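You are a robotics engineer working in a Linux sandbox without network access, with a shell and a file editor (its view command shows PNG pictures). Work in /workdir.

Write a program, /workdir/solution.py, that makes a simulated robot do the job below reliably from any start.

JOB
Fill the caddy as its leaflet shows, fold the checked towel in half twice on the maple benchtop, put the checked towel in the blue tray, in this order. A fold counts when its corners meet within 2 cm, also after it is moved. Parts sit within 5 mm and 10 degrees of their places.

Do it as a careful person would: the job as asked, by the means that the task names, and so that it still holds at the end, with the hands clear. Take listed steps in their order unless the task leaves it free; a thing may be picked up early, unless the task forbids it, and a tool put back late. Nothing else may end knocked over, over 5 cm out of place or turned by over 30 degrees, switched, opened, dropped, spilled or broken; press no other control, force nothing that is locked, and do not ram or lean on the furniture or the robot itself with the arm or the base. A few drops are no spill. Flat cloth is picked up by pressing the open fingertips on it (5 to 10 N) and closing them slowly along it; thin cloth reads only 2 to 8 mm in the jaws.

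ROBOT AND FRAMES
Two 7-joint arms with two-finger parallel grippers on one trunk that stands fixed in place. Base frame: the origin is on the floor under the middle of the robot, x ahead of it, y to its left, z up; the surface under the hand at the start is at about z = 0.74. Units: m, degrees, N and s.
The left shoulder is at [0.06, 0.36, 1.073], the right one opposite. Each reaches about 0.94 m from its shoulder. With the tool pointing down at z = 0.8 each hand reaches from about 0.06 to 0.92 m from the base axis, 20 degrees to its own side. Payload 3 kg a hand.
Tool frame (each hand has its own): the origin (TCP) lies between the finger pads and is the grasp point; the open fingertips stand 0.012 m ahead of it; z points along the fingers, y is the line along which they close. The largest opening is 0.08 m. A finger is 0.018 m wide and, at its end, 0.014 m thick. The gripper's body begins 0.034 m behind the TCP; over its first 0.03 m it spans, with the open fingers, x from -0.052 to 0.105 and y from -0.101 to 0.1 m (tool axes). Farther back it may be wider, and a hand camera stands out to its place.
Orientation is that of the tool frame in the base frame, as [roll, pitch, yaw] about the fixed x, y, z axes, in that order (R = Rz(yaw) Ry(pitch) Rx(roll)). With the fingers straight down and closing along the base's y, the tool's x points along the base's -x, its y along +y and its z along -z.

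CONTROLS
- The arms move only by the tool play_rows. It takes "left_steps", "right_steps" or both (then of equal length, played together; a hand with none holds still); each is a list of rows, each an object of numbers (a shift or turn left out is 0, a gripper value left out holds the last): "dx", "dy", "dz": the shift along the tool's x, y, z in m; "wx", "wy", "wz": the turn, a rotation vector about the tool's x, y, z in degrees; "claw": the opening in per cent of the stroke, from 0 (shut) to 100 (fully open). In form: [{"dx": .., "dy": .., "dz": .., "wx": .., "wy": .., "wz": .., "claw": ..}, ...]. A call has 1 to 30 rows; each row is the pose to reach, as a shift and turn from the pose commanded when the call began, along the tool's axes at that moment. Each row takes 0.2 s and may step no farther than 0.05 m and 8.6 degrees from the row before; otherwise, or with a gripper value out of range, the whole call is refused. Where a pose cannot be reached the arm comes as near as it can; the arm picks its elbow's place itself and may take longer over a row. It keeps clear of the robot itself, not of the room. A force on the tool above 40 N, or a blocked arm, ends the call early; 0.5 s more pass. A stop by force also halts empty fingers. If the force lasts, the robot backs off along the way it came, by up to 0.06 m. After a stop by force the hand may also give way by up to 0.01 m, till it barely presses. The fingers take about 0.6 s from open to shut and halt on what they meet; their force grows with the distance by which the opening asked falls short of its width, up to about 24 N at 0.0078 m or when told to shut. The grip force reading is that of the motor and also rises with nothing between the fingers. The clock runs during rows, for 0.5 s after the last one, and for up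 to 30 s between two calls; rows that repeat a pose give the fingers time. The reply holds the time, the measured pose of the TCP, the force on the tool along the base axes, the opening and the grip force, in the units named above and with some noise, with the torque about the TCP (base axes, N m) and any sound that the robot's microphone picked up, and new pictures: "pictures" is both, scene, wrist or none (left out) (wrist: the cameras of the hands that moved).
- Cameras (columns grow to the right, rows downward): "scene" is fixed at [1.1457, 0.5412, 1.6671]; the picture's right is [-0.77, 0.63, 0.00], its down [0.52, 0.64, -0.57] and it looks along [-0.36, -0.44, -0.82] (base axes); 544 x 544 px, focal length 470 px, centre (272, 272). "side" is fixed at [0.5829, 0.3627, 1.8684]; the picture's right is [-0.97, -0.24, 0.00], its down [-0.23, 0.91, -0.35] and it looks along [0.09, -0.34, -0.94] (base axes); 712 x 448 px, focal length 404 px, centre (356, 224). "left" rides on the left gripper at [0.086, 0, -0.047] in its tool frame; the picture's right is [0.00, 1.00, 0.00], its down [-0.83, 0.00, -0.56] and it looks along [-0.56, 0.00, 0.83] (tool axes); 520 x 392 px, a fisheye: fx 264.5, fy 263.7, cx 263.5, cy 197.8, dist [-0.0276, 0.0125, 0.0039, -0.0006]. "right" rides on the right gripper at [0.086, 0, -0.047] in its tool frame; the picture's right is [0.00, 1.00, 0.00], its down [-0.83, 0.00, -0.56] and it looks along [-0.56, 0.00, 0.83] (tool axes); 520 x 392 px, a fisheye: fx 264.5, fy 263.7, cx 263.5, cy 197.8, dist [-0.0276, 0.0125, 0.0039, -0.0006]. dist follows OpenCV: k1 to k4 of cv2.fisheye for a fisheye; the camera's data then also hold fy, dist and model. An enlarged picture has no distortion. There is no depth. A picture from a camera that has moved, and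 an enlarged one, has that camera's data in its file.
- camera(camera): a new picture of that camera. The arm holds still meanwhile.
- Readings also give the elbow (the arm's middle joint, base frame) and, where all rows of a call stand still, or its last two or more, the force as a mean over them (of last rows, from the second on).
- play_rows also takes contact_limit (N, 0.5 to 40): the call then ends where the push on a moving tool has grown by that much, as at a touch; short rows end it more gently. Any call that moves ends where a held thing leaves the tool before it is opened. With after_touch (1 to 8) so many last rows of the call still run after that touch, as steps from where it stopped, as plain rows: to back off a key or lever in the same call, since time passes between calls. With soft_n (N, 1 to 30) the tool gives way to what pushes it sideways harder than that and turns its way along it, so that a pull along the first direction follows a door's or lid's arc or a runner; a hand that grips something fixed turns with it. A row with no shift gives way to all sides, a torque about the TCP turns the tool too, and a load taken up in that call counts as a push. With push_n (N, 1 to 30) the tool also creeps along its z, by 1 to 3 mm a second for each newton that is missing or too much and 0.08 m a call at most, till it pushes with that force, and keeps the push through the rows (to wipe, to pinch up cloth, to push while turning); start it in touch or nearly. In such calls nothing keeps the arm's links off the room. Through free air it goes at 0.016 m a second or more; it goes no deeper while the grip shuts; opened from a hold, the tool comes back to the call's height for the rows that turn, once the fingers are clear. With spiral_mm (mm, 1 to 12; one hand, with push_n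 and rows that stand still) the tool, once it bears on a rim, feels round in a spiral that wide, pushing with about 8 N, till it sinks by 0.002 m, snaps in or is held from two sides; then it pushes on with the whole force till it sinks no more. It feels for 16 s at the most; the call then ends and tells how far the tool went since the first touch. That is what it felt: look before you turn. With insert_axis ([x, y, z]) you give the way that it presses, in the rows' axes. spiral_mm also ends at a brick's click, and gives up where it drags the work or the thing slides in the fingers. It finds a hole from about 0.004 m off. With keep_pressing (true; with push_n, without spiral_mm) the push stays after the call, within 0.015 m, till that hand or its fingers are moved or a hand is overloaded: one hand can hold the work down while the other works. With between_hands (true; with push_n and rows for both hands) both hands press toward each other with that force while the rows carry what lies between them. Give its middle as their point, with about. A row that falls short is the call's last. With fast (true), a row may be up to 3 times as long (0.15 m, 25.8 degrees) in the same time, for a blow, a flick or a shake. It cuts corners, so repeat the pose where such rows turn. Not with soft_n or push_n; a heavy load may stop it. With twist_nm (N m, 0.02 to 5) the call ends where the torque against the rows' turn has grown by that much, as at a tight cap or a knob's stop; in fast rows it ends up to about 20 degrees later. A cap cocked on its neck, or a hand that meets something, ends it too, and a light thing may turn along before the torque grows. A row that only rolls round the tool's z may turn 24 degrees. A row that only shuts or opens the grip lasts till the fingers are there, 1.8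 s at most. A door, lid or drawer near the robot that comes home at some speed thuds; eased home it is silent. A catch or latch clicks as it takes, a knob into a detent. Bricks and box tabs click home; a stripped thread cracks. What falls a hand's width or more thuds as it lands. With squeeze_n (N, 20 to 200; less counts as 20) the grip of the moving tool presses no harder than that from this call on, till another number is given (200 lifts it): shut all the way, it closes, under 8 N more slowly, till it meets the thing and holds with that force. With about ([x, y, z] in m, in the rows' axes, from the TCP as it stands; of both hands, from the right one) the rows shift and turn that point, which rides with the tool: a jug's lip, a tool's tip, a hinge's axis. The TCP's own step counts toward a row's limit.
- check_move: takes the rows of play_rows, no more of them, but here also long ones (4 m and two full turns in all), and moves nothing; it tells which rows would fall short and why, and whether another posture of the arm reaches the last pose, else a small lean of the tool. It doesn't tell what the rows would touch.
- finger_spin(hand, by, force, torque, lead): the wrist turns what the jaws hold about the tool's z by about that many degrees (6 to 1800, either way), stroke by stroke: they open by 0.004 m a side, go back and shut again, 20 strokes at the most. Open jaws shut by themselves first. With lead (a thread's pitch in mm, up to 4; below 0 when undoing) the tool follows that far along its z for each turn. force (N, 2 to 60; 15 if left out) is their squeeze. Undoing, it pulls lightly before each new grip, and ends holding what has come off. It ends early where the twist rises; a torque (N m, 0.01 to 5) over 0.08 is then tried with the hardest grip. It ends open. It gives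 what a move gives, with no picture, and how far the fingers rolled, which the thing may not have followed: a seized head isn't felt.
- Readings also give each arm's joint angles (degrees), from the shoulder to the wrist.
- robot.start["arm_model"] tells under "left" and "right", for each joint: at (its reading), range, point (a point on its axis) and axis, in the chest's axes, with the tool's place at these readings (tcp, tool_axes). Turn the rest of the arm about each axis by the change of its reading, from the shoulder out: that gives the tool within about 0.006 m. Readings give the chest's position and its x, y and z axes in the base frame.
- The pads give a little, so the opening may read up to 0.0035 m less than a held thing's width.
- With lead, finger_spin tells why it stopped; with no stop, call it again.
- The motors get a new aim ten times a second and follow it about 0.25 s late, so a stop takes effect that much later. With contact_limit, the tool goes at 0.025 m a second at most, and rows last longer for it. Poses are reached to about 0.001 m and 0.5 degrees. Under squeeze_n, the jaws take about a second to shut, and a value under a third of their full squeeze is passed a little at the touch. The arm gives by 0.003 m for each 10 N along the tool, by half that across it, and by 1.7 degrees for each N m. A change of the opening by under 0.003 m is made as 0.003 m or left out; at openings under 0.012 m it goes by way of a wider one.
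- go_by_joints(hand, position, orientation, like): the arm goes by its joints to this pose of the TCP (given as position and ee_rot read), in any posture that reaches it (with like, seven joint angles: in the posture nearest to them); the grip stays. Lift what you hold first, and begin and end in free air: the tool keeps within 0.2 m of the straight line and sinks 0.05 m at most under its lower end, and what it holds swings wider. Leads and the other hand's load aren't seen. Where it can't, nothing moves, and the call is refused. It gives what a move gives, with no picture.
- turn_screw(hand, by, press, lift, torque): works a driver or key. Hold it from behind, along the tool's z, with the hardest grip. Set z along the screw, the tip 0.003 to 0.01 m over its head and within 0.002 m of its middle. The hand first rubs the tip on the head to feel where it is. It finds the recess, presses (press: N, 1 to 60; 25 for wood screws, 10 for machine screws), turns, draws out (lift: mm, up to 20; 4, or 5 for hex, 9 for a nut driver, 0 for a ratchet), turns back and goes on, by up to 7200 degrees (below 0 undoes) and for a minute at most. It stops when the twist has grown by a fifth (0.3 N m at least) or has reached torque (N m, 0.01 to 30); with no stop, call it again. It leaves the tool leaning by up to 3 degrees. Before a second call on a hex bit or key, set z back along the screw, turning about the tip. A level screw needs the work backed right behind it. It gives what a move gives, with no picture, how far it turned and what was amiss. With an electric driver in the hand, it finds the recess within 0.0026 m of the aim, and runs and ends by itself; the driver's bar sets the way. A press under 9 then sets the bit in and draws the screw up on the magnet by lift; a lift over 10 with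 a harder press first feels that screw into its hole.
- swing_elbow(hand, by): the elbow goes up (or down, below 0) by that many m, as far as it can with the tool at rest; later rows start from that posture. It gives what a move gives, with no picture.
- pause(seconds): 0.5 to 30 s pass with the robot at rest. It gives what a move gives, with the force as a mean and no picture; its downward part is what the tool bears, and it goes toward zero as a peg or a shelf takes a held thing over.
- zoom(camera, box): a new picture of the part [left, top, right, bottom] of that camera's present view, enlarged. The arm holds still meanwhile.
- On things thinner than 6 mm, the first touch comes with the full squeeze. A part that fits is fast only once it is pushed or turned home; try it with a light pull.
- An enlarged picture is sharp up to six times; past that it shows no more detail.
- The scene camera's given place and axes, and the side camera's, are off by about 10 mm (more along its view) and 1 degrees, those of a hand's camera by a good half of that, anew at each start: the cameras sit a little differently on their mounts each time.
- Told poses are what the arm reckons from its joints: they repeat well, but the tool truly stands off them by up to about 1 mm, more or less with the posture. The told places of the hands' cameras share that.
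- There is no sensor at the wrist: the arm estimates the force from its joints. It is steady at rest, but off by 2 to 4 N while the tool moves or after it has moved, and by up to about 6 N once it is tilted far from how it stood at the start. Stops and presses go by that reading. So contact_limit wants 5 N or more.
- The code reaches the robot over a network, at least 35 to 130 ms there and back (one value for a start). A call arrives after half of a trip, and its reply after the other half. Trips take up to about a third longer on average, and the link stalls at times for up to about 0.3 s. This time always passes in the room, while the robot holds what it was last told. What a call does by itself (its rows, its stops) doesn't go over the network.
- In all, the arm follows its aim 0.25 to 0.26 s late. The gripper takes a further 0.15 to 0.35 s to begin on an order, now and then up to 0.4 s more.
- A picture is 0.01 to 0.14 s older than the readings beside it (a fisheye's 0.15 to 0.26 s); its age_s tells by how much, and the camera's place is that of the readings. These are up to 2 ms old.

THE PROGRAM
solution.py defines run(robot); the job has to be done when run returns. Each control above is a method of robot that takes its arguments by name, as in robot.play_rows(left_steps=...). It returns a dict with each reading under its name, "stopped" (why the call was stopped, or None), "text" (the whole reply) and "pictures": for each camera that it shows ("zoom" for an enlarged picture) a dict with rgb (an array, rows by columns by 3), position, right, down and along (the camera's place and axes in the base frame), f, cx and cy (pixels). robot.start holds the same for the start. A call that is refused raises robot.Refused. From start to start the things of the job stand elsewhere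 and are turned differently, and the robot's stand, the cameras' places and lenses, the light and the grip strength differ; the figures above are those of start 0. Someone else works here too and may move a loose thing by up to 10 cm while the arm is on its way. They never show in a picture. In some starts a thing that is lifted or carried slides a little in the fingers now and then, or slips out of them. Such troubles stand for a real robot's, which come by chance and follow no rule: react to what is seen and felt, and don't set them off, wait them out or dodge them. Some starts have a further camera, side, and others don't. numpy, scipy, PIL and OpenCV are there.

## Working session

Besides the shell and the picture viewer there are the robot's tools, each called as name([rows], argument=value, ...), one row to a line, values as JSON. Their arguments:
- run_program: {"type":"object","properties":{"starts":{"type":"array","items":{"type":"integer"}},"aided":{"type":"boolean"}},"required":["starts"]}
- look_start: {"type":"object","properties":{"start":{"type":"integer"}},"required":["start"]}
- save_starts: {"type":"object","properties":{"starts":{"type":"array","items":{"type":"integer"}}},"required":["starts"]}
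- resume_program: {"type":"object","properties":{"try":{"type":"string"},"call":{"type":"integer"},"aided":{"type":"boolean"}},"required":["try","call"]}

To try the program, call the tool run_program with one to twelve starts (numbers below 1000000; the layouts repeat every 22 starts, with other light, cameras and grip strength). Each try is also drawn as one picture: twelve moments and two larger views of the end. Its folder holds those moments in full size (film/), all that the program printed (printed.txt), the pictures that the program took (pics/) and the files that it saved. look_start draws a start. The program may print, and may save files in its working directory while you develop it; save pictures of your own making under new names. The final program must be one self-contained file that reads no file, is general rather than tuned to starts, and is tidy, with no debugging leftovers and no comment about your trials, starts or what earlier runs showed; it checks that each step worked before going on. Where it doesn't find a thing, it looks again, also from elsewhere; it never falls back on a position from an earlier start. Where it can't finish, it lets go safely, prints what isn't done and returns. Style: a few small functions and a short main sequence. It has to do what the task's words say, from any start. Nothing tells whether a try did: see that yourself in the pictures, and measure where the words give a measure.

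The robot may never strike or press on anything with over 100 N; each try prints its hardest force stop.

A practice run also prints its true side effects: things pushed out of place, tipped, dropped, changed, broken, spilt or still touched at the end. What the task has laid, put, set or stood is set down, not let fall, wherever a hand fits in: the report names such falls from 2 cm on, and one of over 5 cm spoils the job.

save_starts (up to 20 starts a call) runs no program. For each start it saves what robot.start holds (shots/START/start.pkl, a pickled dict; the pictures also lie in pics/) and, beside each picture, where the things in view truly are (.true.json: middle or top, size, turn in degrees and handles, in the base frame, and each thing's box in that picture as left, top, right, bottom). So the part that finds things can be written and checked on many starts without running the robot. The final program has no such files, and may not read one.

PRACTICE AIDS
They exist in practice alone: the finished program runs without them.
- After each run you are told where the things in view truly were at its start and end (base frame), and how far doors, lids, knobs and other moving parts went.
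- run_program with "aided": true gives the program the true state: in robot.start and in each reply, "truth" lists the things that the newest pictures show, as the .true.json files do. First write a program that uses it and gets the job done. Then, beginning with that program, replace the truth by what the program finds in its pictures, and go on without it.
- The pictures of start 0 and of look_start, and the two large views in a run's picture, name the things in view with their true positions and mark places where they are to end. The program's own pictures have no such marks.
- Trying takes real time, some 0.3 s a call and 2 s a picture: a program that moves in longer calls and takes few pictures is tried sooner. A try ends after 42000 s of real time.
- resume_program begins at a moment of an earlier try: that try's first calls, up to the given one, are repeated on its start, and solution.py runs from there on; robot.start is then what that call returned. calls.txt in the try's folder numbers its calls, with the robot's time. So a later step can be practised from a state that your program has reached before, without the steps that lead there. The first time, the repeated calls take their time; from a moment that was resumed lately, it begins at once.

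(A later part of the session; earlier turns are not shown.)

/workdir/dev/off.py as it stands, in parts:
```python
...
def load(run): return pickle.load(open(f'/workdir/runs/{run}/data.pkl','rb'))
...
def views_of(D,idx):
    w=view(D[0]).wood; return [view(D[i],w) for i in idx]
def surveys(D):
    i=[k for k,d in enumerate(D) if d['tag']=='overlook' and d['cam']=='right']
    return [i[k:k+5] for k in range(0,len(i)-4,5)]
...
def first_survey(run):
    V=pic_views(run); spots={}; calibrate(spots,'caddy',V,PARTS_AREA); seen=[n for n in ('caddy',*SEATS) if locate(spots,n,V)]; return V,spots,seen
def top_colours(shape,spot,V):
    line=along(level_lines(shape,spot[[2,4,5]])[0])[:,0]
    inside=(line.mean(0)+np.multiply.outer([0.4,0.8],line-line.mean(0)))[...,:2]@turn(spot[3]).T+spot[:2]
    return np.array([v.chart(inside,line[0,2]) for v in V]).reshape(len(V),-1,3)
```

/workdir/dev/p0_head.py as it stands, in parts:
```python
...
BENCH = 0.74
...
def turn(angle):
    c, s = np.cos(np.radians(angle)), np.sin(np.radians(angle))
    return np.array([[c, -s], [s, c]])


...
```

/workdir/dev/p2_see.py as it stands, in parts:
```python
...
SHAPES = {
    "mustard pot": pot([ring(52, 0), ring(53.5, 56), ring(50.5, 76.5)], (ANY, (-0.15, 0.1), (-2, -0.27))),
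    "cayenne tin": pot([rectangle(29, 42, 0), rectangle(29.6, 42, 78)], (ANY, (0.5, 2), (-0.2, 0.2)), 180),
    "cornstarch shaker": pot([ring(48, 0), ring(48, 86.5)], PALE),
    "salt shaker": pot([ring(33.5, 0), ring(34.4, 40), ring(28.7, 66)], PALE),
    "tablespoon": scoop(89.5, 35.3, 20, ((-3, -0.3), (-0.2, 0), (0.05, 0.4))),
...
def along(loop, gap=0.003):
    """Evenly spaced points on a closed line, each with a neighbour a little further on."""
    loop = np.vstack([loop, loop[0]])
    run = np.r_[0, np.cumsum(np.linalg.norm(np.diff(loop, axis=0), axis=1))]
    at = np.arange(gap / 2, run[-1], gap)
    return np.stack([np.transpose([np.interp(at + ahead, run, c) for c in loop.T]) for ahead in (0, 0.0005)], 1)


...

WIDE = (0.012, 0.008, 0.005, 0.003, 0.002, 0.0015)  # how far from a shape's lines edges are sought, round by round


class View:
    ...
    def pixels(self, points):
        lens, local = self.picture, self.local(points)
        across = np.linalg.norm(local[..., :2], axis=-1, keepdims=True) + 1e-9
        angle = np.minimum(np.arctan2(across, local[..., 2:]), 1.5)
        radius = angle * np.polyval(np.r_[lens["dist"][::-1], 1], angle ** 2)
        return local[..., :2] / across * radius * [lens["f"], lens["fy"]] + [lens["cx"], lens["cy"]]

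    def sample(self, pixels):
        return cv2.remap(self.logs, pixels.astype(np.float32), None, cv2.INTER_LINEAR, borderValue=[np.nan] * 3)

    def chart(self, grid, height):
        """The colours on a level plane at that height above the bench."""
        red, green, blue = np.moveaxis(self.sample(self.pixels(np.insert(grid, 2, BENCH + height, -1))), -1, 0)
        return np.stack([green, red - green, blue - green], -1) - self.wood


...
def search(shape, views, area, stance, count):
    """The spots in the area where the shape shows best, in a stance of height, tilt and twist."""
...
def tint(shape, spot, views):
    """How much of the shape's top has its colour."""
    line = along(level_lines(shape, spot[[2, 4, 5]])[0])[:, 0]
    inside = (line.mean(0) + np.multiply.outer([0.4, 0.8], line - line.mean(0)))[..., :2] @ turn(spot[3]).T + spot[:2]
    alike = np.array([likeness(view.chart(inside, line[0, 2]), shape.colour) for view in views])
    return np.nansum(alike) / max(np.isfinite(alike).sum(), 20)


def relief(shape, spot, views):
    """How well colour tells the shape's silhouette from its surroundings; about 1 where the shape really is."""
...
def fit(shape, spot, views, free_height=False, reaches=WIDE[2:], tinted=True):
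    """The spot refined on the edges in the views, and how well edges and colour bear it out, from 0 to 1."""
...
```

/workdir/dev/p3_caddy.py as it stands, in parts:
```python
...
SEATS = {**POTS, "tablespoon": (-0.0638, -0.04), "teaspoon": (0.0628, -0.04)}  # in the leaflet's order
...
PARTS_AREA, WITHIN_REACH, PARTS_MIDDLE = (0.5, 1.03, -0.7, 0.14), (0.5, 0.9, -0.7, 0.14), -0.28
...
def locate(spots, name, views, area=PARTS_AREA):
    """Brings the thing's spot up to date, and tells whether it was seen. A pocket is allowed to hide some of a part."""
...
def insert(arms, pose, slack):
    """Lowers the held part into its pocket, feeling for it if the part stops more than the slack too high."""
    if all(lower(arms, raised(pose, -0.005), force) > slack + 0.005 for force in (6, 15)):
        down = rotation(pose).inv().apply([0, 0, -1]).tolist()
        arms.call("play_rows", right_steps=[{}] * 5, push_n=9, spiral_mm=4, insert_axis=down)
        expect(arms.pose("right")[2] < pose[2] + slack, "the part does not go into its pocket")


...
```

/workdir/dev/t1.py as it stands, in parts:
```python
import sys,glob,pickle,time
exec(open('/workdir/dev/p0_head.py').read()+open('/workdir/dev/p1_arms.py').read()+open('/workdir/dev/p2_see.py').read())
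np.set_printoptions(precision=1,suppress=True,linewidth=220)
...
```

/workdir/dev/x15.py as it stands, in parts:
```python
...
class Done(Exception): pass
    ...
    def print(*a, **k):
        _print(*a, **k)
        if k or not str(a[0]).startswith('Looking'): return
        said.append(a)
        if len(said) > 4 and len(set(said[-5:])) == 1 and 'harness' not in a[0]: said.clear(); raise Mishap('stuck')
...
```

```bash
cd /workdir && cat dev/p4_towel.py dev/p5_main.py; cat dev/off.py dev/t48.py dev/t49.py dev/t50.py
```

```text
# The towel. Before each fold its near hem hangs a little over the bench's edge, so that the jaws can take its faces.

CHECK, HALF_WIDTH, DIAGONAL = 0.0392, 0.157, 30
MARGINS = {"free": 0.035, "other": 0.023}  # from each short hem to the first red stripe
OUT_OF_SQUARE = (-0.005, 0.005)  # the offset of the open corners at which the corners of the crease meet as well
OVERHANG, JAWS_OUT, INSET, STACK_INSET = 0.021, 0.015, 0.016, 0.025
CLOTH, LOOSE = 0.0007, 0.012  # the least width of jaws that hold cloth, and one at which it slides between them
TRAY_AREA, TOWEL_VIEW = (0.5, 1.05, 0.1, 0.7), [0.62, 0.08, 1.02, 0, -8, 0]
ELBOW_OUT = [-40, 60, 58, 140, -145, 65, 35]
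Lane = namedtuple("Lane", "edge middle")


def find_tray(arms, spots):
    for y in (0.39, 0.3, 0.48):
        views = arms.overlook("left", y)
        calibrate(spots, "tray", views, TRAY_AREA)
        if fit(SHAPES["tray"], spots["tray"], views).quality > 0.5:
            return arms.park("left")
    raise Mishap("the tray was not seen")


def free_lane(arms, spots):
    """The bench's front edge, and the middle of a lane between the caddy and the tray that both hands reach across."""
    arms.move({"right": [TOWEL_VIEW]}, hold=2)
    grid = field(0.45, 0.65, -0.2, 0.3, 0.001)
    wood = (np.abs(arms.look("right").chart(grid, 0)[..., 2]) < 0.09).mean(1)
    right, left = (placed(np.vstack(SHAPES[name].lines), spots[name])[:, 1] for name in ("caddy", "tray"))
    middle = max((right.max() + left.min()) / 2, min(left.min() - HALF_WIDTH - 0.025, 0.055))
    return Lane(grid[np.argmax(wood > wood.max() / 2), 0, 0], np.clip(middle, 0.01, 0.07))


def see_towel(arms, hand, lane, height):
    """The points of the bench that the towel covers, and the redness of each. The hand rises until it sees them."""
    grid = field(lane.edge + 0.005, 1.05, -0.3, 0.65, 0.001)
    for _ in range(3):
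        redness, blueness = np.moveaxis(arms.look(hand).chart(grid, height), -1, 0)[1:]
        checks = (redness > 0.3) & (np.abs(blueness - 0.2) < 0.15)
        if checks.sum() > 150:
            alike = np.abs(blueness - np.median(blueness[checks]) - 0.015) < 0.09
            cloth = cv2.morphologyEx(alike.astype(np.uint8), cv2.MORPH_OPEN, np.ones((5, 5)))
            patches = cv2.connectedComponents(cloth * cv2.dilate(cloth * (redness > 0.05), np.ones((75, 75))))[1]
            chosen = patches == np.bincount(patches[checks], cloth[checks]).argmax()
            return grid[chosen], redness[chosen]
        arms.move({hand: [raised(arms.pose(hand), 0.03)]}, hold=2)
    raise Mishap("the towel was not seen")


def outermost(points, direction):
    return points[np.argmax(points @ turn(direction)[:, 0])]


def front_corner(arms, hand, lane, hem, overhang=OVERHANG, height=0.002):
    """Where a drooping corner would lie if it were flat, told by a stripe that is followed from the towel's middle."""
    points, redness = see_towel(arms, hand, lane, height)
    near = points[:, 0] < lane.edge + 0.005 + 2 * CHECK
    x, out, redness = points[near, 0], SIDE[hand] * points[near, 1], redness[near]
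    rows = np.unique(x)
    expect(len(rows) > 70, "the towel does not reach the bench's edge")
    border = np.polyfit(rows, [out[x == row].max() - 0.003 for row in rows], 1)
    waves, end = (redness - redness.mean()) * np.exp(2j * np.pi * x / CHECK), lane.edge - overhang
    for inset in np.arange(3, -0.5, -0.5):
        strip = np.abs((np.polyval(border, x) - out) / CHECK - inset - 0.5) < 0.5
        if strip.sum() > 2000:
            end += wrap(np.angle(waves[strip].sum()) * CHECK / (2 * np.pi) - MARGINS[hem] - end, CHECK)
    return np.array([end, SIDE[hand] * np.polyval(border, end)])


def bearing(vector):
    return np.degrees(np.arctan2(vector[1], vector[0]))


def pinching(hand, place, yaw, roll=0):
    """The most upright pose in which the hand reaches that place on the bench."""
    poses = np.array([[*place, BENCH + 0.013, yaw, pitch, roll] for pitch in sorted(range(-40, 41, 2), key=abs)])
    return poses[np.argmax(np.minimum(spare_reach(hand, poses), 0.003))]


def facing(hand, x, y, height, tilt, skew=0, heading=0):
    """A pose for holding a hem: camera outward, fingers a little splayed, tilted about a line that may be skewed."""
    yaw = heading - SIDE[hand] * (90 + skew)
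    turned = rotation([0, 0, 0, yaw, 0, -SIDE[hand] * tilt]) * Rotation.from_euler("y", 9 + skew, degrees=True)
    return np.r_[x, y, BENCH + height, wrap(turned.as_euler("ZYX", degrees=True) - [180 + yaw, 0, 180]) + [yaw, 0, 0]]


def level(x, y, height, spin=0):
    """A pose of the right hand with its fingers pointing ahead."""
    return np.array([x, y, BENCH + height, 90, spin, 90])


def draw(arms, routes, step=0.02, hold=0):
    """Moves hands that hold the towel."""
    arms.move(routes, step=step, hold=hold)
    expect(all(arms.width(hand) > CLOTH for hand in routes), "the towel has slipped out")


def glide(arms, poses, **options):
    """Moves jaws that lie loosely round the cloth. It may come off a pad then."""
    try:
        arms.move({hand: [pose] for hand, pose in poses.items()}, **options)
    except Slip:
        glide(arms, poses, **options)


def draw_hem(arms, origins, stations, **options):
    """Moves both hands through stations of forward shift, height and tilt."""
    draw(arms, {hand: [facing(hand, x + ahead, y, height, tilt) for ahead, height, tilt in stations]
                for hand, (x, y) in origins.items()}, **options)


def pinch(arms, hand, pose, opening, slide):
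    """Presses the open fingertips on the cloth and shuts them slowly along it. Tells whether they hold it."""
    arms.move({hand: [raised(pose, 0.012)]}, step=0.03, opening=opening)
    arms.move({hand: [raised(pose, -0.008)]}, step=0.004, contact_limit=5)
    shares = np.clip(np.arange(-2, 14) / 10, 0, 1).tolist()
    rows = [{"claw": claw(opening * (1 - shut)), "dy": -slide * shut} for shut in shares]
    arms.call("play_rows", push_n=7, **{hand + "_steps": rows})
    glide(arms, {hand: raised(arms.pose(hand), 0.006)}, opening=0, hold=2)
    return arms.width(hand) > CLOTH


def pinch_corner(arms, hand, lane, viewpoint, direction, grip, opening, slide=0, height=0.002):
    """Pinches the corner that points in the direction, at the pose which grip gives for it and the towel's points."""
    for _ in range(4):
        arms.move({hand: [at_height(arms.pose(hand), viewpoint[2]), viewpoint]}, opening=opening, hold=2)
        points = see_towel(arms, hand, lane, height)[0]
        rough = outermost(points, direction)
        arms.move({hand: [raised(grip(rough, points), 0.08)]}, hold=2)
        corner = outermost(see_towel(arms, hand, lane, height)[0], direction)
        if np.linalg.norm(corner - rough) < 0.015 and pinch(arms, hand, grip(corner, points), opening, slide):
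            return corner
    raise Mishap("the towel could not be pinched")


def drag(arms, lane, origins, lengths, hem, overhang):
    """Drags the towel on by the hands' lengths. Gives its tail's corners, and by how much each overhangs too far."""
    draw_hem(arms, {hand: np.add(origins[hand], [length, 0]) for hand, length in zip(SIDE, lengths)},
             [(-0.057, 0.11, 10), (0, 0.075, 20), (0, 0.075, 20), (-0.067, 0.13, 10), (-0.142, 0.16, 0)], hold=2)
    tail = {hand: front_corner(arms, hand, lane, hem, overhang) for hand in SIDE}
    return tail, np.array([lane.edge - OVERHANG - tail[hand][0] for hand in SIDE])


def lay_tail(arms, lane, origins, hem):
    """Hangs the towel before the bench and drags it on until its tail overhangs just enough. Gives those corners."""
    first = np.array([0.307, 0.309])
    for gain in (1, 0.8, 0.6, 0.6):
        draw_hem(arms, origins, [(-0.04, 0.39, 0), (-0.04, 0.19, 0), (0.09, 0.16, 0)], step=0.03)
        tail, excess = drag(arms, lane, origins, first, hem, OVERHANG + 0.005)
        lengths, first = first, first + 0.6 * np.minimum(excess, 0.008)
        for _ in range(4):
            if excess.min() > -0.009 and excess.max() > 0.002:
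                lengths = lengths + gain * (excess - 0.3 * excess[::-1]) - 0.002
                tail, excess = drag(arms, lane, origins, lengths, hem, OVERHANG)
        flat = tail["left"][1] - tail["right"][1] > 2 * HALF_WIDTH - 0.012
        if flat and excess.min() > -0.009 and excess.max() < 0.006:
            return tail
    raise Mishap("the towel does not lie straight")


def spread(arms, lane):
    """Lifts the towel by its side edges, close to its free hem, and drags it flat over the bench's edge."""
    from_side, from_hem, opening = 0.013, 0.052, 0.05

    def near_grip(corner, points):
        heading = bearing(outermost(points, 72) - corner)
        return pinching("right", corner + turn(heading) @ [from_side, -from_hem], heading)

    def far_grip(corner, points):
        heading = bearing(corner - arms.pose("right")[:2]) - 7
        return pinching("left", corner + turn(heading) @ [-from_side, -from_hem], heading - 180)

    pinch_corner(arms, "right", lane, TOWEL_VIEW, 135, near_grip, opening)
    aside = [lane.edge + 0.068, 0.147, BENCH + 0.04, 3, 8, -30]
    draw(arms, {"right": [raised(arms.pose("right"), 0.015), aside]}, step=0.015)
    pinch_corner(arms, "left", lane, [0.8, 0.24, 0.98, -160, -20, 0], 65, far_grip, opening)
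    half = HALF_WIDTH - from_side - 0.004
    swing = [(0.155, 0.11, 0.16, -60), (0.13, 0.07, 0.31, -30), (0.07, lane.middle, 0.4, 0)]
    draw(arms, {hand: [raised(arms.pose(hand), 0.035)] + [
        [*turn(angle) @ [0, side * half] + [lane.edge + ahead, y], BENCH + height, angle - 90 * side, 0, 0]
        for ahead, y, height, angle in swing] for hand, side in SIDE.items()})
    origin = lane.edge - from_hem - opening / 2 + 0.016
    lay_tail(arms, lane, {hand: [origin, lane.middle + side * half] for hand, side in SIDE.items()}, "other")
    places = {hand: arms.pose(hand)[:2] for hand in SIDE}
    draw_hem(arms, places, [(0.075, 0.13, 10), (0.13, 0.075, 20), (0.14, 0.04, 20)])
    arms.grip(SIDE, 0.04)
    arms.move({hand: [raised(arms.pose(hand), 0.06)] for hand in SIDE}, step=0.012)
    arms.move({hand: [facing(hand, lane.edge + 0.07, places[hand][1], 0.18, 0)] for hand in SIDE})


def see_corner(arms, hand, lane, y, hem, height=0.002):
    arms.swing(hand, facing(hand, lane.edge - 0.05, y, 0.11, 50), ELBOW_OUT)
    return front_corner(arms, hand, lane, hem, height=height)


def enclose_hem(arms, lane, places, stroke=0):
    """Brings loose jaws to the faces of the overhanging hem. A stroke out toward the corners uncurls their tips."""
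    def go(ahead, out, height, tilt, **options):
        glide(arms, {hand: facing(hand, lane.edge - JAWS_OUT + ahead, y + SIDE[hand] * out, height, tilt)
                     for hand, y in places.items()}, **options)

    go(-0.045, -stroke, 0.008, 82, opening=0.075)
    go(0, -stroke, 0.002, 86, step=0.01)
    arms.grip(places, LOOSE)
    go(0, stroke / 4, 0.005, 82, step=0.008)
    go(0, 0, 0.003, 80, step=0.008)


def fold_forward(arms, lane):
    """The first fold: the near corners are lifted, and come down on the far ones. Gives the lower layer's corners."""
    held = {hand: see_corner(arms, hand, lane, lane.middle + side * 0.14, "other") for hand, side in SIDE.items()}
    leads = {hand: lane.edge - JAWS_OUT - held[hand][0] for hand in SIDE}
    expect(min(leads.values()) > -0.005, "the towel does not hang far enough over the edge")
    places = {hand: held[hand][1] - side * INSET for hand, side in SIDE.items()}
    enclose_hem(arms, lane, places, 0.03)
    arms.grip(SIDE, 0)
    origins = {hand: [lane.edge - leads[hand], places[hand]] for hand in SIDE}
    draw_hem(arms, origins, [(0, 0.06, 60), (0.02, 0.21, 20)], step=0.03)
    tail = lay_tail(arms, lane, origins, "free")
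    shift = np.mean([tail[hand][1] - held[hand][1] for hand in SIDE]) + 0.006
    goals = {hand: [tail[hand][0] + leads[hand] + 0.007 - 0.0035 * SIDE[hand], places[hand] + shift] for hand in SIDE}
    draw_hem(arms, goals, [(0.105, 0.15, 25), (0.045, 0.1, 50)], step=0.015)
    draw_hem(arms, goals, [(0.012, 0.055, 65), (0, 0.025, 72)], step=0.009)
    arms.grip(SIDE, LOOSE)
    glide(arms, {hand: arms.pose(hand) + [-0.04, 0, 0.005, 0, 0, 0] for hand in SIDE}, step=0.008)
    return tail


def turn_over(start, end):
    """A hand's way over a fold. It ends with a low pull that draws the upper layer taut."""
    share = np.linspace(0, 1, 25)[1:]
    landing = end - [0, 0.022, 0, 0, 0, 0]
    radius = (landing[1] - start[1]) / 2
    way = start + np.outer(share, landing - start)
    way[:, 1] = start[1] + radius * (1 - np.cos(np.pi * share))
    way[:, 2] += 0.9 * radius * np.sin(np.pi * share)
    return [*way, *np.linspace(landing, end, 5)[1:]]


def fold_sideways(arms, lane, under):
    """The second fold: the right corners are turned over onto the left ones, while the left hand leads the crease."""
    def crease_grip(corner, points):
        return raised(pinching("left", corner + [-0.012, 0.002], -180, 5), 0.003)

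    upper = {hand: see_corner(arms, hand, lane, under[hand][1] - SIDE[hand] * INSET, "other", 0.005) for hand in SIDE}
    expect(all(np.linalg.norm(upper[hand] - under[hand]) < 0.018 for hand in SIDE), "the first fold is askew")
    left, right = ((upper[hand] + under[hand]) / 2 for hand in SIDE)
    goal = left + OUT_OF_SQUARE
    start = level(lane.edge - JAWS_OUT, right[1] + INSET, 0.004)
    end = level(start[0] + goal[0] - right[0], goal[1] - INSET, 0.024, -180)
    arms.move({"right": [start + [-0.045, 0, 0.006, 0, 0, 0]]}, opening=0.06)
    arms.move({"right": [start]}, step=0.01)
    arms.grip(["right"], 0)
    viewpoint = [lane.edge + 0.14, start[1] + 0.05, 0.93, -180, 0, 0]
    middle = pinch_corner(arms, "left", lane, viewpoint, -45, crease_grip, 0.04, 0.02, 0.008)[1] + HALF_WIDTH
    crease = arms.pose("left")
    across = np.array([crease[0] + end[0] - start[0], 2 * middle - crease[1], BENCH + 0.033, -180, 0, -10])
    draw(arms, {"right": turn_over(raised(start, 0.004), end), "left": turn_over(crease, across)}, step=0.04)
    leave_fold(arms, lane, across, end)
    top = see_corner(arms, "left", lane, left[1] - STACK_INSET, "free", 0.009)
    expect(np.linalg.norm(top - goal) < 0.022, "the second fold is askew")
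    return top


def leave_fold(arms, lane, left, right):
    """Slips the hands, which are at these poses, off the second fold."""
    arms.grip(["left"], 0.04)
    arms.move({"left": [left + [0, 0.01, 0.004, 0, 0, 20], left + [0, 0.055, 0.008, 0, 0, 20],
                        [lane.edge + 0.09, right[1] + 0.04, 0.92, -180, 0, 0]]}, step=0.015)
    arms.grip(["right"], LOOSE)
    glide(arms, {"right": right - [0.04, 0, 0, 0, 0, 0]}, step=0.008)
    arms.move({"right": [level(lane.edge - 0.07, 0.1, 0.11, -150), level(0.48, -0.25, 0.21)]})
    arms.park("right")


def take_stack(arms, lane, y):
    """Lifts all four layers by their corner, along their diagonal, so that they hang flat.

    The corner is first bent up in loose jaws, as it will be when it is let go, so that the layers end flush."""
    lift = [facing("left", *turn(-DIAGONAL) @ [ahead, 0] + [lane.edge, y], height, tilt, DIAGONAL)
            for ahead, height, tilt in ((0.02, 0.07, 25), (0.08, 0.17, 20), (0.15, 0.28, 10))]
    for thickness in (0.0038, 0.0038, 0.002):
        enclose_hem(arms, lane, {"left": y})
        glide(arms, {"left": facing("left", lane.edge - 0.012, y + 0.002, 0.011, 55, DIAGONAL)})
        glide(arms, {"left": facing("left", lane.edge - 0.007, y + 0.001, 0.018, 30, DIAGONAL)})
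        arms.grip(["left"], 0)
        if arms.width("left") > thickness:
            return draw(arms, {"left": lift})
        arms.grip(["left"], 0.02)
        glide(arms, {"left": facing("left", lane.edge - 0.05, y, 0.03, 55)}, step=0.015)
    raise Mishap("the folded towel could not be gripped")


def over_tray(tray, ahead, height, tilt, skew=DIAGONAL):
    """A pose over the diagonal that the towel will have in the tray, told from the place of its held corner."""
    heading = wrap(tray[3], 180)
    place = turn(-DIAGONAL) @ [ahead, 0] + [-0.072, HALF_WIDTH / 2 - STACK_INSET]
    return facing("left", *tray[:2] + turn(heading) @ place, height, tilt, skew, heading)


def tray_stays(arms, spots):
    """Looks at the tray again, and tells whether it is where it was."""
    before = spots["tray"]
    return locate(spots, "tray", [arms.look("left")], TRAY_AREA) and np.hypot(*(spots["tray"] - before)[:2]) < 0.015


def lay_in_tray(arms, lane, spots):
    """Lays the hanging towel down in the tray, its lowest corner first."""
    stations = [(0.165, 0.25, 35), (0.165, 0.2, 35), (0.1, 0.14, 25), (0.035, 0.07, 25, 15), (0, 0.028, 25, 0)]
    for attempt in range(5):
        draw(arms, {"left": [over_tray(spots["tray"], 0.11, 0.27 + 0.015 * attempt, 22)]}, step=0.03, hold=3)
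        if tray_stays(arms, spots):
            way = [over_tray(spots["tray"], *station) for station in stations]
            draw(arms, {"left": way[:-1]}, step=0.013, hold=1)
            if tray_stays(arms, spots):
                break
            draw(arms, {"left": way[::-1][2:]})
    else:
        raise Mishap("the tray was not seen")
    draw(arms, {"left": way[-1:]}, step=0.013)
    arms.grip(["left"], 0.03)
    away = [over_tray(spots["tray"], *station) for station in ((-0.02, 0.06, 25, 0), (0.03, 0.24, 5, 0))]
    arms.move({"left": away}, step=0.012, hold=2)
    cloth = (see_towel(arms, "left", lane, 0.012)[0] - spots["tray"][:2]) @ turn(spots["tray"][3])
    expect((np.abs(cloth) < [0.137, 0.117]).all(1).mean() > 0.95, "the towel does not lie within the tray")


def stand_down(arms):
    """Lays on the bench any cloth that the hands still hold, and takes them away."""
    holding = [hand for hand in SIDE if CLOTH < arms.width(hand) < 0.0115]
    for hand in SIDE:
        arms.move({hand: [at_height(arms.pose(hand), max(arms.pose(hand)[2], BENCH + 0.12))]})
        if hand not in holding:
            arms.park(hand)
    if holding:
        ways = {hand: [facing(hand, 0.7, arms.pose(hand)[1], height, 0) for height in (0.2, 0.04)] for hand in holding}
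        arms.move(ways)
        arms.grip(holding, 0.04)
        stand_down(arms)


def run(robot):
    arms, spots = Arms(robot), {}
    undone = ["fill the caddy", "fold the towel twice", "put the towel in the tray"]
    try:
        for hand in SIDE:
            arms.park(hand)
        fill_caddy(arms, spots)
        undone.pop(0)
        find_tray(arms, spots)
        lane = free_lane(arms, spots)
        spread(arms, lane)
        under = fold_forward(arms, lane)
        corner = fold_sideways(arms, lane, under)
        undone.pop(0)
        take_stack(arms, lane, corner[1] - STACK_INSET)
        lay_in_tray(arms, lane, spots)
        arms.park("left")
    except Exception as mishap:
        print(f"Stopped: {mishap}. Not done: {', '.join(undone)}.")
        try:
            stand_down(arms)
        except Mishap:
            arms.grip(SIDE, 0.04)
# offline helpers on logged runs
import sys,glob,pickle,json,re,os,time
os.environ['OMP_NUM_THREADS']=os.environ['OPENBLAS_NUM_THREADS']='1'
from multiprocessing import Pool
for f in sorted(glob.glob('/workdir/dev/p[0-4]_*.py')): exec(open(f).read())
cv2.setNumThreads(1); np.set_printoptions(precision=3,suppress=True,linewidth=200)
def load(run): return pickle.load(open(f'/workdir/runs/{run}/data.pkl','rb'))
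def view(d,wood=None):
    R=Rotation.from_euler('xyz',d['rot'],degrees=True)
    fingers=in_own_view(d['width'])
    return View(d['view'],d['mount'],[R.apply(p)+d['pos'] for p in fingers],wood)
def views_of(D,idx):
    w=view(D[0]).wood; return [view(D[i],w) for i in idx]
def surveys(D):
    i=[k for k,d in enumerate(D) if d['tag']=='overlook' and d['cam']=='right']
    return [i[k:k+5] for k in range(0,len(i)-4,5)]
def overlay(v,shape,spot,half=45,size=380):
    c=v.pixels(placed(np.array([0,0,0.01]),spot)); s=size/(2*half)
    im=cv2.warpAffine(np.ascontiguousarray(v.picture['rgb'][...,::-1]),np.array([[s,0,-(c[0]-half)*s],[0,s,-(c[1]-half)*s]]),(size,size),flags=cv2.INTER_CUBIC)
    for solid in (shape.solid,*shape.handle):
        p=(v.pixels(placed(solid,spot))-c+half)*s
        cv2.polylines(im,[cv2.convexHull((p*8).astype(np.int32))],True,(0,255,0),1,cv2.LINE_AA,3)
    return im
def pic_views(run,first=0,count=5,cam='right',width=0.08,mount=None):
    P=[p for p in sorted(glob.glob(f'/workdir/runs/{run}/pics/*_{cam}.png')) if '/000_' not in p]; out=[]; mount=np.zeros(6) if mount is None else mount
    A=np.array([[0,1,0],[-0.83,0,-0.56],[-0.56,0,0.83]])
    for p in P[:1]+P[first:first+count]:
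        d=json.load(open(p[:-4]+'.json')); d['rgb']=cv2.imread(p)[...,::-1]
        R=np.array([d[k] for k in ('right','down','along')]).T@A; pos=d['position']-R@[0.086,0,-0.047]
        out.append(View(d,mount,[q@R.T+pos for q in in_own_view(width)],out[0].wood if out else None))
    return out[1:]
def first_survey(run):
    V=pic_views(run); spots={}; calibrate(spots,'caddy',V,PARTS_AREA); seen=[n for n in ('caddy',*SEATS) if locate(spots,n,V)]; return V,spots,seen
def top_colours(shape,spot,V):
    line=along(level_lines(shape,spot[[2,4,5]])[0])[:,0]
    inside=(line.mean(0)+np.multiply.outer([0.4,0.8],line-line.mean(0)))[...,:2]@turn(spot[3]).T+spot[:2]
    return np.array([v.chart(inside,line[0,2]) for v in V]).reshape(len(V),-1,3)
exec(open('/workdir/dev/off.py').read())
V,spots,seen=first_survey('097_start3321'); print(seen,V[0].mount,[v.wood for v in V])
spots['cornstarch shaker']=np.array([.67,-.396,0,0,0,0])
for n,s in spots.items():
    f=fit(SHAPES[n],s,V,tinted=False); print(n,f.spot,'edges',round(f.quality,2),'tint',round(tint(SHAPES[n],f.spot,V),2),np.nanmedian(top_colours(SHAPES[n],f.spot,V),(0,1)))
cv2.imwrite('/workdir/view/m.png',np.hstack([v.picture['rgb'][...,::-1] for v in V[::2]]))
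exec(open('/workdir/dev/off.py').read())
S={}
for p in glob.glob('/workdir/shots/*/pics/000_right.png')+glob.glob('/workdir/runs/*/pics/000_right.png'): S[int(re.findall(r'(\d+)/pics',p)[0])]=p
out=[]
for s,p in S.items():
    for cam in SIDE:
        q=p.replace('right',cam); d=json.load(open(q[:-4]+'.json')); rgb=cv2.imread(q)[...,::-1]
        v=View.__new__(View); v.picture,v.mount,v.axes=d,np.zeros(6),np.array([d[a] for a in('right','down','along')])
        px=v.pixels(np.insert(field(0.55,0.8,-.6,.6,.006),2,BENCH,-1)).reshape(-1,2).astype(int); px=px[(px[:,1]>0)&(px[:,1]<250)&(abs(px[:,0]-260)<200)]
        c=rgb[px[:,1],px[:,0]]; out.append((s,cam[0],*np.percentile(c,65,0).astype(int).tolist(),round(float((c[:,0]>251).mean()),2)))
out.sort(key=lambda o:-o[3]); print(len(out)); print(out[:int(sys.argv[1])]); print(out[-6:]); print(np.percentile([o[3] for o in out],[5,25,50,75,95]))
rg=np.log([[o[2]/o[3],o[4]/o[3]] for o in out]); print(np.percentile(rg,[0,5,50,95,100],0).T)
# synthetic overexposure: survey + towel perception against the unscaled result.  t50.py RUNNO n level...
exec(open('/workdir/dev/off.py').read())
def scaled(D,cam,level):
    first=next(d for d in D if d['cam']==cam); g=level/(np.exp(view(first).wood[0])-10) if level else 1
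    def mk(d,w): return view({**d,'view':{**d['view'],'rgb':np.clip(d['view']['rgb']*float(g),0,255).astype(np.uint8)}},w)
    w=mk(first,None).wood; return lambda d: mk(d,w)
class A:
    def __init__(s,v): s.v=v
    def look(s,h): return s.v
    def pose(s,h): return np.zeros(6)
    def move(s,*a,**k): pass
def perceive(D,level):
    mk={c:scaled(D,c,level) for c in SIDE}; V=[mk['right'](D[i]) for i in surveys(D)[0]]; spots={}; lane=Lane(0.53,0.04); T=[]
    q=[round(fit(SHAPES[n],spots[n],V).quality*100) if locate(spots,n,V) else 0 for n in ('caddy',*SEATS)]
    L=[mk['left'](d) for d in D if d['cam']=='left' and d['tag']=='overlook'][:5]; q.append(round(fit(SHAPES['tray'],spots['tray'],L).quality*100) if locate(spots,'tray',L,TRAY_AREA) else 0)
    for d in D:
        try:
            if d['tag']=='free_lane': T.append(np.r_[free_lane(A(mk['right'](d)),spots).edge,0])
            if d['tag']=='pinch_corner':
                f='fold_sideways' in d['who']; T.append(outermost(see_towel(A(mk[d['cam']](d)),d['cam'],lane,.008 if f else .002)[0],-45 if f else 135 if d['cam']=='right' else 65))
            if d['tag'] in('drag','see_corner'): T.append(front_corner(A(mk[d['cam']](d)),d['cam'],lane,'other'))
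        except (Mishap,KeyError): T.append(np.array([9,9.]))
    return q,spots,np.array(T),V[0].wood
def job(run):
    D=load(run); q0,s0,T0,w0=perceive(D,0); out=f'{run} {q0} {w0}'
    for level in map(int,sys.argv[3:]):
        q,s,T,w=perceive(D,level); e=np.hypot(wrap((T-T0)[:,0],CHECK),(T-T0)[:,1])*1000
        out+=f'\n  {level} {q} off {max(np.hypot(*(s[n]-s0[n])[:2]) for n in s)*1000:.1f} dw {(w-w0)[1:].round(2)} towel {len(e)} worst {np.sort(np.minimum(e,999))[::-1][:5].astype(int)}'
    return out
if __name__=='__main__':
    for o in Pool(2).map(job,[os.path.basename(r) for r in sorted(glob.glob(f'/workdir/runs/{sys.argv[1]}_*'))][:int(sys.argv[2])]): print(o)
```

```bash
cd /workdir && time python dev/t48.py; nproc
```

```text
['caddy', 'mustard pot', 'cayenne tin', 'tablespoon'] [ 0.001  0.002  0.015 -0.006  0.011  0.004] [array([ 5.578,  0.001, -0.204], dtype=float32), array([ 5.577,  0.001, -0.202], dtype=float32), array([ 5.578,  0.001, -0.195], dtype=float32), array([ 5.577,  0.001, -0.196], dtype=float32), array([ 5.578,  0.   , -0.194], dtype=float32)]
caddy [  0.855  -0.285   0.    251.449   0.      0.   ] edges 0.75 tint 0.68 [-0.18   0.172 -0.129]
mustard pot [ 0.699 -0.292  0.     0.     0.     0.   ] edges 0.81 tint 0.74 [-0.002  0.002 -0.546]
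cayenne tin [  0.721  -0.096   0.    110.933   0.      0.   ] edges 0.92 tint 0.99 [-0.857  0.835 -0.072]
tablespoon [  0.594  -0.343   0.    253.596   0.      0.   ] edges 0.9 tint 0.79 [-0.954  0.031  0.183]
cornstarch shaker [ 0.67  -0.396  0.     0.     0.     0.   ] edges 0.62 tint 0.17 [ 0.001 -0.001  0.197]
2
real	0m22.878s
user	0m22.438s
sys	0m0.400s
```

View /workdir/view/m.png

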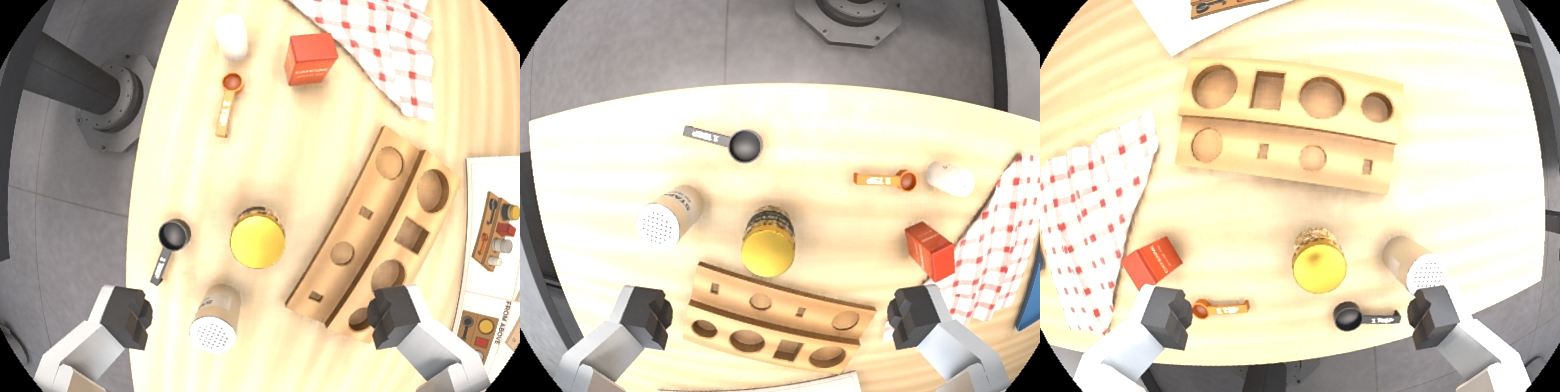

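```bash
cd /workdir && python dev/t49.py 12; ls runs/097_start3321; cat > dev/t51.py <<'EOF'
exec(open('/workdir/dev/off.py').read())
V,spots,seen=first_survey(sys.argv[1]); print(seen,V[0].mount,V[0].wood)
for n in SEATS:
    sh=SHAPES[n]
    for g in search(sh,V,PARTS_AREA,(0,0,0),3):
        f=fit(sh,g,V,True,tinted=False); print(n,f.spot,'edges',round(f.quality,2),'tint',round(tint(sh,f.spot,V),2),'relief',round(relief(sh,f.spot,V),2),np.nanpercentile(top_colours(sh,f.spot,V),[25,75],(0,1)).T.round(2).tolist())
EOF
python dev/t51.py 097_start3321 | sed 's/\(\.[0-9][0-9][0-9]\)[0-9]*/\1/g'
```

```text
320
[(3321, 'r', 255, 255, 229, 0.85), (24, 'l', 255, 245, 184, 0.69), (20, 'r', 255, 244, 207, 0.67), (2220, 'r', 255, 242, 196, 0.89), (5058, 'r', 254, 239, 195, 0.52), (5019, 'r', 255, 237, 183, 0.56), (2210, 'r', 253, 230, 190, 0.49), (5062, 'r', 247, 227, 184, 0.0), (5000, 'r', 244, 222, 192, 0.14), (5093, 'r', 240, 222, 180, 0.0), (15, 'r', 243, 219, 182, 0.31), (5015, 'r', 252, 217, 167, 0.41)]
[(5078, 'l', 103, 85, 67, 0.0), (3315, 'l', 95, 84, 71, 0.0), (7, 'l', 100, 82, 67, 0.0), (2207, 'l', 90, 79, 68, 0.0), (5061, 'l', 88, 75, 60, 0.0), (5063, 'l', 81, 69, 58, 0.0)]
[ 93.95 121.75 144.   167.   207.05]
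[[ 0.     0.084  0.148  0.218  0.347]
 [-0.357 -0.272 -0.198 -0.133 -0.039]]
calls.txt
film
film.png
pics
printed.txt
solution.py
['caddy', 'mustard pot', 'cayenne tin', 'tablespoon'] [ 0.001  0.002  0.015 -0.006  0.011  0.004] [ 5.578  0.001 -0.204]
mustard pot [ 0.699 -0.292  0.001  0.     0.     0.   ] edges 0.83 tint 0.74 relief 0.98 [[-0.12, 0.0], [-0.0, 0.12], [-0.57, -0.45]]
mustard pot [ 0.693 -0.29  -0.01   0.     0.     0.   ] edges 0.33 tint 0.68 relief 0.59 [[-0.15, 0.0], [-0.0, 0.14], [-0.57, -0.39]]
mustard pot [ 0.706 -0.305  0.002  0.     0.     0.   ] edges 0.15 tint 0.56 relief 0.21 [[-0.14, -0.0], [0.0, 0.12], [-0.55, -0.08]]
cayenne tin [  0.721  -0.096  -0.001 110.904   0.      0.   ] edges 0.92 tint 0.99 relief 1.03 [[-0.89, -0.65], [0.65, 0.88], [-0.13, -0.04]]
cayenne tin [ 0.717 -0.105  0.    19.771  0.     0.   ] edges 0.5 tint 0.98 relief 0.57 [[-0.89, -0.65], [0.65, 0.87], [-0.14, -0.03]]
cayenne tin [ 0.73  -0.106 -0.001 15.091  0.     0.   ] edges 0.26 tint 0.9 relief 0.28 [[-0.9, -0.65], [0.65, 0.86], [-0.16, -0.04]]
cornstarch shaker [ 0.67  -0.396  0.     0.     0.     0.   ] edges 0.62 tint 0.17 relief 0.62 [[-0.02, 0.0], [-0.0, 0.0], [0.2, 0.2]]
cornstarch shaker [ 0.699 -0.292 -0.007  0.     0.     0.   ] edges 0.75 tint 0.0 relief 0.96 [[-0.11, 0.0], [-0.0, 0.11], [-0.57, -0.46]]
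cornstarch shaker [ 0.974 -0.189  0.01   0.     0.     0.   ] edges 0.13 tint 0.17 relief 0.17 [[0.0, 0.0], [-0.0, -0.0], [0.14, 0.2]]
salt shaker [ 0.631 -0.078  0.001  0.     0.     0.   ] edges 0.58 tint 0.17 relief 0.98 [[0.0, 0.0], [-0.0, -0.0], [0.19, 0.2]]
salt shaker [ 0.668 -0.4   -0.004  0.     0.     0.   ] edges 0.23 tint 0.17 relief 0.18 [[-0.02, 0.0], [-0.0, 0.0], [0.2, 0.2]]
salt shaker [ 0.812 -0.373  0.001  0.     0.     0.   ] edges 0.27 tint 0.0 relief 0.11 [[-1.0, -0.12], [0.08, 0.31], [-0.21, -0.09]]
tablespoon [  0.594  -0.343   0.    253.556   0.      0.   ] edges 0.9 tint 0.79 relief 0.97 [[-1.28, -0.72], [0.02, 0.04], [0.18, 0.19]]
tablespoon [ 0.878 -0.71  -0.021  3.782  0.     0.   ] edges 0.25 tint 0.79 relief 0.16 [[-1.27, -1.06], [0.01, 0.04], [0.15, 0.21]]
tablespoon [ 0.89  -0.704 -0.017  5.006  0.     0.   ] edges 0.22 tint 0.87 relief 0.17 [[-1.21, -0.91], [0.0, 0.03], [0.16, 0.21]]
teaspoon [  0.857  -0.234   0.001 247.367   0.      0.   ] edges 0.23 tint 0.97 relief 0.41 [[-0.91, -0.48], [0.26, 0.34], [-0.26, -0.14]]
teaspoon [  0.861  -0.205   0.008 244.795   0.      0.   ] edges 0.22 tint 0.98 relief 0.31 [[-0.88, -0.44], [0.27, 0.34], [-0.26, -0.16]]
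teaspoon [ 0.855 -0.251 -0.003 70.325  0.     0.   ] edges 0.24 tint 0.96 relief 0.45 [[-0.77, -0.46], [0.26, 0.3], [-0.2, -0.12]]
```

```bash
cd /workdir && cp dev/p2_see.py dev/old_p2_097.txt && cp dev/p4_towel.py dev/old_p4_097.txt && python - <<'EOF'
p='/workdir/dev/p2_see.py'; s=open(p).read()
old='''        """The colours on a level plane at that height above the bench."""
        red, green, blue = np.moveaxis(self.sample(self.pixels(np.insert(grid, 2, BENCH + height, -1))), -1, 0)
        return np.stack([green, red - green, blue - green], -1) - self.wood
'''
new='''        """The colours on a level plane at that height above the bench. Overexposed red is told from the blueness."""
        red, green, blue = np.moveaxis(self.sample(self.pixels(np.insert(grid, 2, BENCH + height, -1))), -1, 0)
        colours = np.stack([green, red - green, blue - green], -1) - self.wood
        _, redness, blueness = colours[red > GLARE].T
        colours[red > GLARE, 1] = np.maximum(redness, np.minimum(-0.7 * blueness, 0.13))
        return colours
'''
assert old in s
s=s.replace(old,new).replace('''round by round
''','''round by round
GLARE = np.log(261)
''')
open(p,'w').write(s)
EOF
python dev/t51.py 097_start3321 | sed 's/\(\.[0-9][0-9][0-9]\)[0-9]*/\1/g'; time python dev/t50.py 085 4 230 245 262
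```

```text
['caddy', 'mustard pot', 'cayenne tin', 'cornstarch shaker', 'salt shaker', 'tablespoon'] [ 0.001  0.002  0.015 -0.007  0.011  0.004] [ 5.561  0.13  -0.215]
mustard pot [ 0.699 -0.292  0.001  0.     0.     0.   ] edges 0.84 tint 0.72 relief 0.98 [[-0.06, 0.06], [0.13, 0.13], [-0.55, -0.43]]
mustard pot [ 0.693 -0.29  -0.01   0.     0.     0.   ] edges 0.32 tint 0.73 relief 0.59 [[-0.1, 0.04], [0.1, 0.13], [-0.54, -0.37]]
mustard pot [ 0.711 -0.288  0.004  0.     0.     0.   ] edges 0.19 tint 0.62 relief 0.31 [[-0.11, 0.02], [0.05, 0.13], [-0.54, -0.25]]
cayenne tin [  0.721  -0.096  -0.001 110.748   0.      0.   ] edges 0.92 tint 0.95 relief 1.03 [[-0.81, -0.64], [0.52, 0.75], [-0.1, -0.02]]
cayenne tin [ 0.717 -0.105 -0.    20.548  0.     0.   ] edges 0.52 tint 0.96 relief 0.57 [[-0.82, -0.64], [0.52, 0.74], [-0.12, -0.02]]
cayenne tin [ 0.73  -0.106 -0.    15.627  0.     0.   ] edges 0.26 tint 0.88 relief 0.28 [[-0.83, -0.64], [0.52, 0.73], [-0.13, -0.03]]
cornstarch shaker [ 0.67  -0.396  0.     0.     0.     0.   ] edges 0.62 tint 1.0 relief 0.61 [[0.01, 0.07], [-0.13, -0.13], [0.21, 0.22]]
cornstarch shaker [ 0.973 -0.189  0.011  0.     0.     0.   ] edges 0.12 tint 0.97 relief 0.17 [[0.0, 0.07], [-0.13, -0.11], [0.16, 0.21]]
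cornstarch shaker [ 0.998 -0.177  0.008  0.     0.     0.   ] edges 0.17 tint 1.0 relief 0.4 [[0.0, 0.09], [-0.13, -0.11], [0.16, 0.21]]
salt shaker [ 0.631 -0.078  0.001  0.     0.     0.   ] edges 0.6 tint 1.0 relief 0.98 [[0.02, 0.06], [-0.13, -0.13], [0.21, 0.22]]
salt shaker [ 0.668 -0.4   -0.003  0.     0.     0.   ] edges 0.22 tint 1.0 relief 0.18 [[0.0, 0.06], [-0.13, -0.13], [0.21, 0.22]]
salt shaker [ 1.015 -0.183 -0.004  0.     0.     0.   ] edges 0.17 tint 1.0 relief 0.13 [[0.0, 0.07], [-0.13, -0.12], [0.17, 0.21]]
tablespoon [  0.594  -0.343   0.    253.56    0.      0.   ] edges 0.9 tint 1.0 relief 0.97 [[-1.25, -0.69], [-0.11, -0.09], [0.19, 0.21]]
tablespoon [ 0.878 -0.708 -0.02   5.298  0.     0.   ] edges 0.24 tint 1.0 relief 0.16 [[-1.24, -0.99], [-0.12, -0.09], [0.17, 0.24]]
tablespoon [ 0.859 -0.696 -0.011  6.597  0.     0.   ] edges 0.22 tint 1.0 relief 0.16 [[-1.36, -1.04], [-0.11, -0.09], [0.17, 0.23]]
teaspoon [ 0.734 -0.09   0.001 49.509  0.     0.   ] edges 0.23 tint 0.98 relief 0.12 [[-0.92, -0.73], [0.52, 0.65], [-0.23, -0.16]]
teaspoon [  0.727  -0.081   0.005 233.157   0.      0.   ] edges 0.18 tint 0.62 relief 0.18 [[-0.83, -0.66], [0.54, 0.74], [-0.12, -0.04]]
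teaspoon [ 0.72  -0.077 -0.015 75.059  0.     0.   ] edges 0.24 tint 0.99 relief 0.15 [[-0.96, -0.77], [0.49, 0.65], [-0.22, -0.13]]
085_start2200 [75, 84, 88, 76, 77, 86, 79, 90] [ 5.179  0.129 -0.192]
  230 [74, 86, 87, 83, 60, 83, 48, 91] off 0.5 dw [ 0.   -0.01] towel 26 worst [4 1 1 1 0]
  245 [73, 83, 85, 82, 50, 83, 45, 90] off 0.5 dw [ 0.   -0.01] towel 26 worst [40  7  2  1  0]
  262 [72, 83, 86, 75, 44, 82, 44, 90] off 0.4 dw [ 0. -0.] towel 26 worst [40 37 25 10  8]
085_start2211 [72, 78, 90, 80, 82, 84, 74, 87] [ 5.196  0.108 -0.153]
  230 [72, 82, 89, 84, 83, 80, 61, 87] off 0.2 dw [ 0.01 -0.  ] towel 20 worst [1 0 0 0 0]
  245 [72, 82, 89, 80, 82, 79, 50, 87] off 0.2 dw [ 0.01 -0.  ] towel 20 worst [5 1 1 0 0]
  262 [71, 82, 88, 73, 79, 77, 41, 87] off 0.3 dw [0. 0.] towel 20 worst [37  8  2  0  0]
085_start2212 [76, 79, 80, 71, 92, 81, 76, 91] [ 5.143  0.115 -0.191]
  230 [76, 79, 80, 79, 89, 79, 53, 90] off 0.3 dw [ 0.01 -0.  ] towel 26 worst [1 1 1 0 0]
  245 [76, 80, 80, 74, 85, 80, 44, 90] off 0.4 dw [ 0.01 -0.  ] towel 26 worst [1 1 0 0 0]
  262 [75, 81, 79, 65, 83, 79, 40, 90] off 0.5 dw [ 0.01 -0.  ] towel 26 worst [1 1 1 0 0]
085_start2213 [73, 81, 77, 75, 85, 84, 82, 91] [ 4.979  0.137 -0.219]
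  230 [72, 83, 75, 76, 75, 83, 45, 91] off 0.7 dw [-0.01 -0.01] towel 24 worst [1 1 1 0 0]
  245 [71, 81, 74, 67, 72, 81, 36, 91] off 0.8 dw [-0.01 -0.01] towel 24 worst [1 1 1 1 0]
  262 [70, 80, 72, 51, 68, 80, 0, 91] off 0.6 dw [-0.01 -0.01] towel 24 worst [37  6  5  1  1]
real	2m14.440s
user	4m15.670s
sys	0m7.884s
```

```bash
cd /workdir && cat > dev/t52.py <<'EOF'
exec(open('/workdir/dev/off.py').read())
for run in sys.argv[1:]:
    D=load(run); V=views_of(D,surveys(D)[0]); spots={}
    for n in ('caddy','mustard pot','teaspoon'):
        locate(spots,n,V); c=top_colours(SHAPES[n],spots[n],V).reshape(-1,3).astype(float)
        print(run,n,np.nanpercentile(c,[25,50,75],0).T.round(2).tolist(),'red',np.nanpercentile(c[:,0]+c[:,1],[25,50,75]))
    l=along(SHAPES[n].lines[1])[:,0]; ins=(l.mean(0)+0.7*(l-l.mean(0)))[None,:,:2]@turn(spots[n][3]).T+spots[n][:2]
    c=np.array([v.chart(ins,l[0,2]) for v in V]).reshape(-1,3).astype(float); print('   handle',np.nanpercentile(c,[25,50,75],0).T.round(2).tolist(),'red',np.nanpercentile(c[:,0]+c[:,1],[25,50,75]))
EOF
python dev/t52.py 085_start2200 085_start2213
```

```text
085_start2200 caddy [[-0.61, -0.16, -0.07], [0.07, 0.09, 0.1], [-0.11, -0.08, -0.06]] red [-0.515 -0.065  0.005]
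085_start2200 mustard pot [[-0.16, -0.06, 0.06], [0.03, 0.04, 0.05], [-0.55, -0.55, -0.53]] red [-0.116 -0.024  0.081]
085_start2200 teaspoon [[-1.02, -0.8, -0.69], [0.34, 0.42, 0.5], [-0.43, -0.26, -0.1]] red [-0.506 -0.397 -0.323]
   handle [[-0.29, -0.21, -0.1], [0.19, 0.25, 0.32], [-0.22, -0.11, -0.04]] red [0.01  0.074 0.103]
085_start2213 caddy [[-0.69, -0.2, -0.1], [0.08, 0.09, 0.1], [-0.12, -0.1, -0.07]] red [-0.581 -0.105 -0.019]
085_start2213 mustard pot [[-0.31, -0.15, -0.04], [0.03, 0.04, 0.05], [-0.58, -0.57, -0.54]] red [-0.265 -0.113  0.001]
085_start2213 teaspoon [[-1.04, -0.88, -0.76], [0.36, 0.44, 0.49], [-0.46, -0.34, -0.16]] red [-0.577 -0.463 -0.401]
   handle [[-0.39, -0.28, -0.15], [0.19, 0.27, 0.35], [-0.28, -0.14, -0.04]] red [-0.085  0.014  0.081]
```

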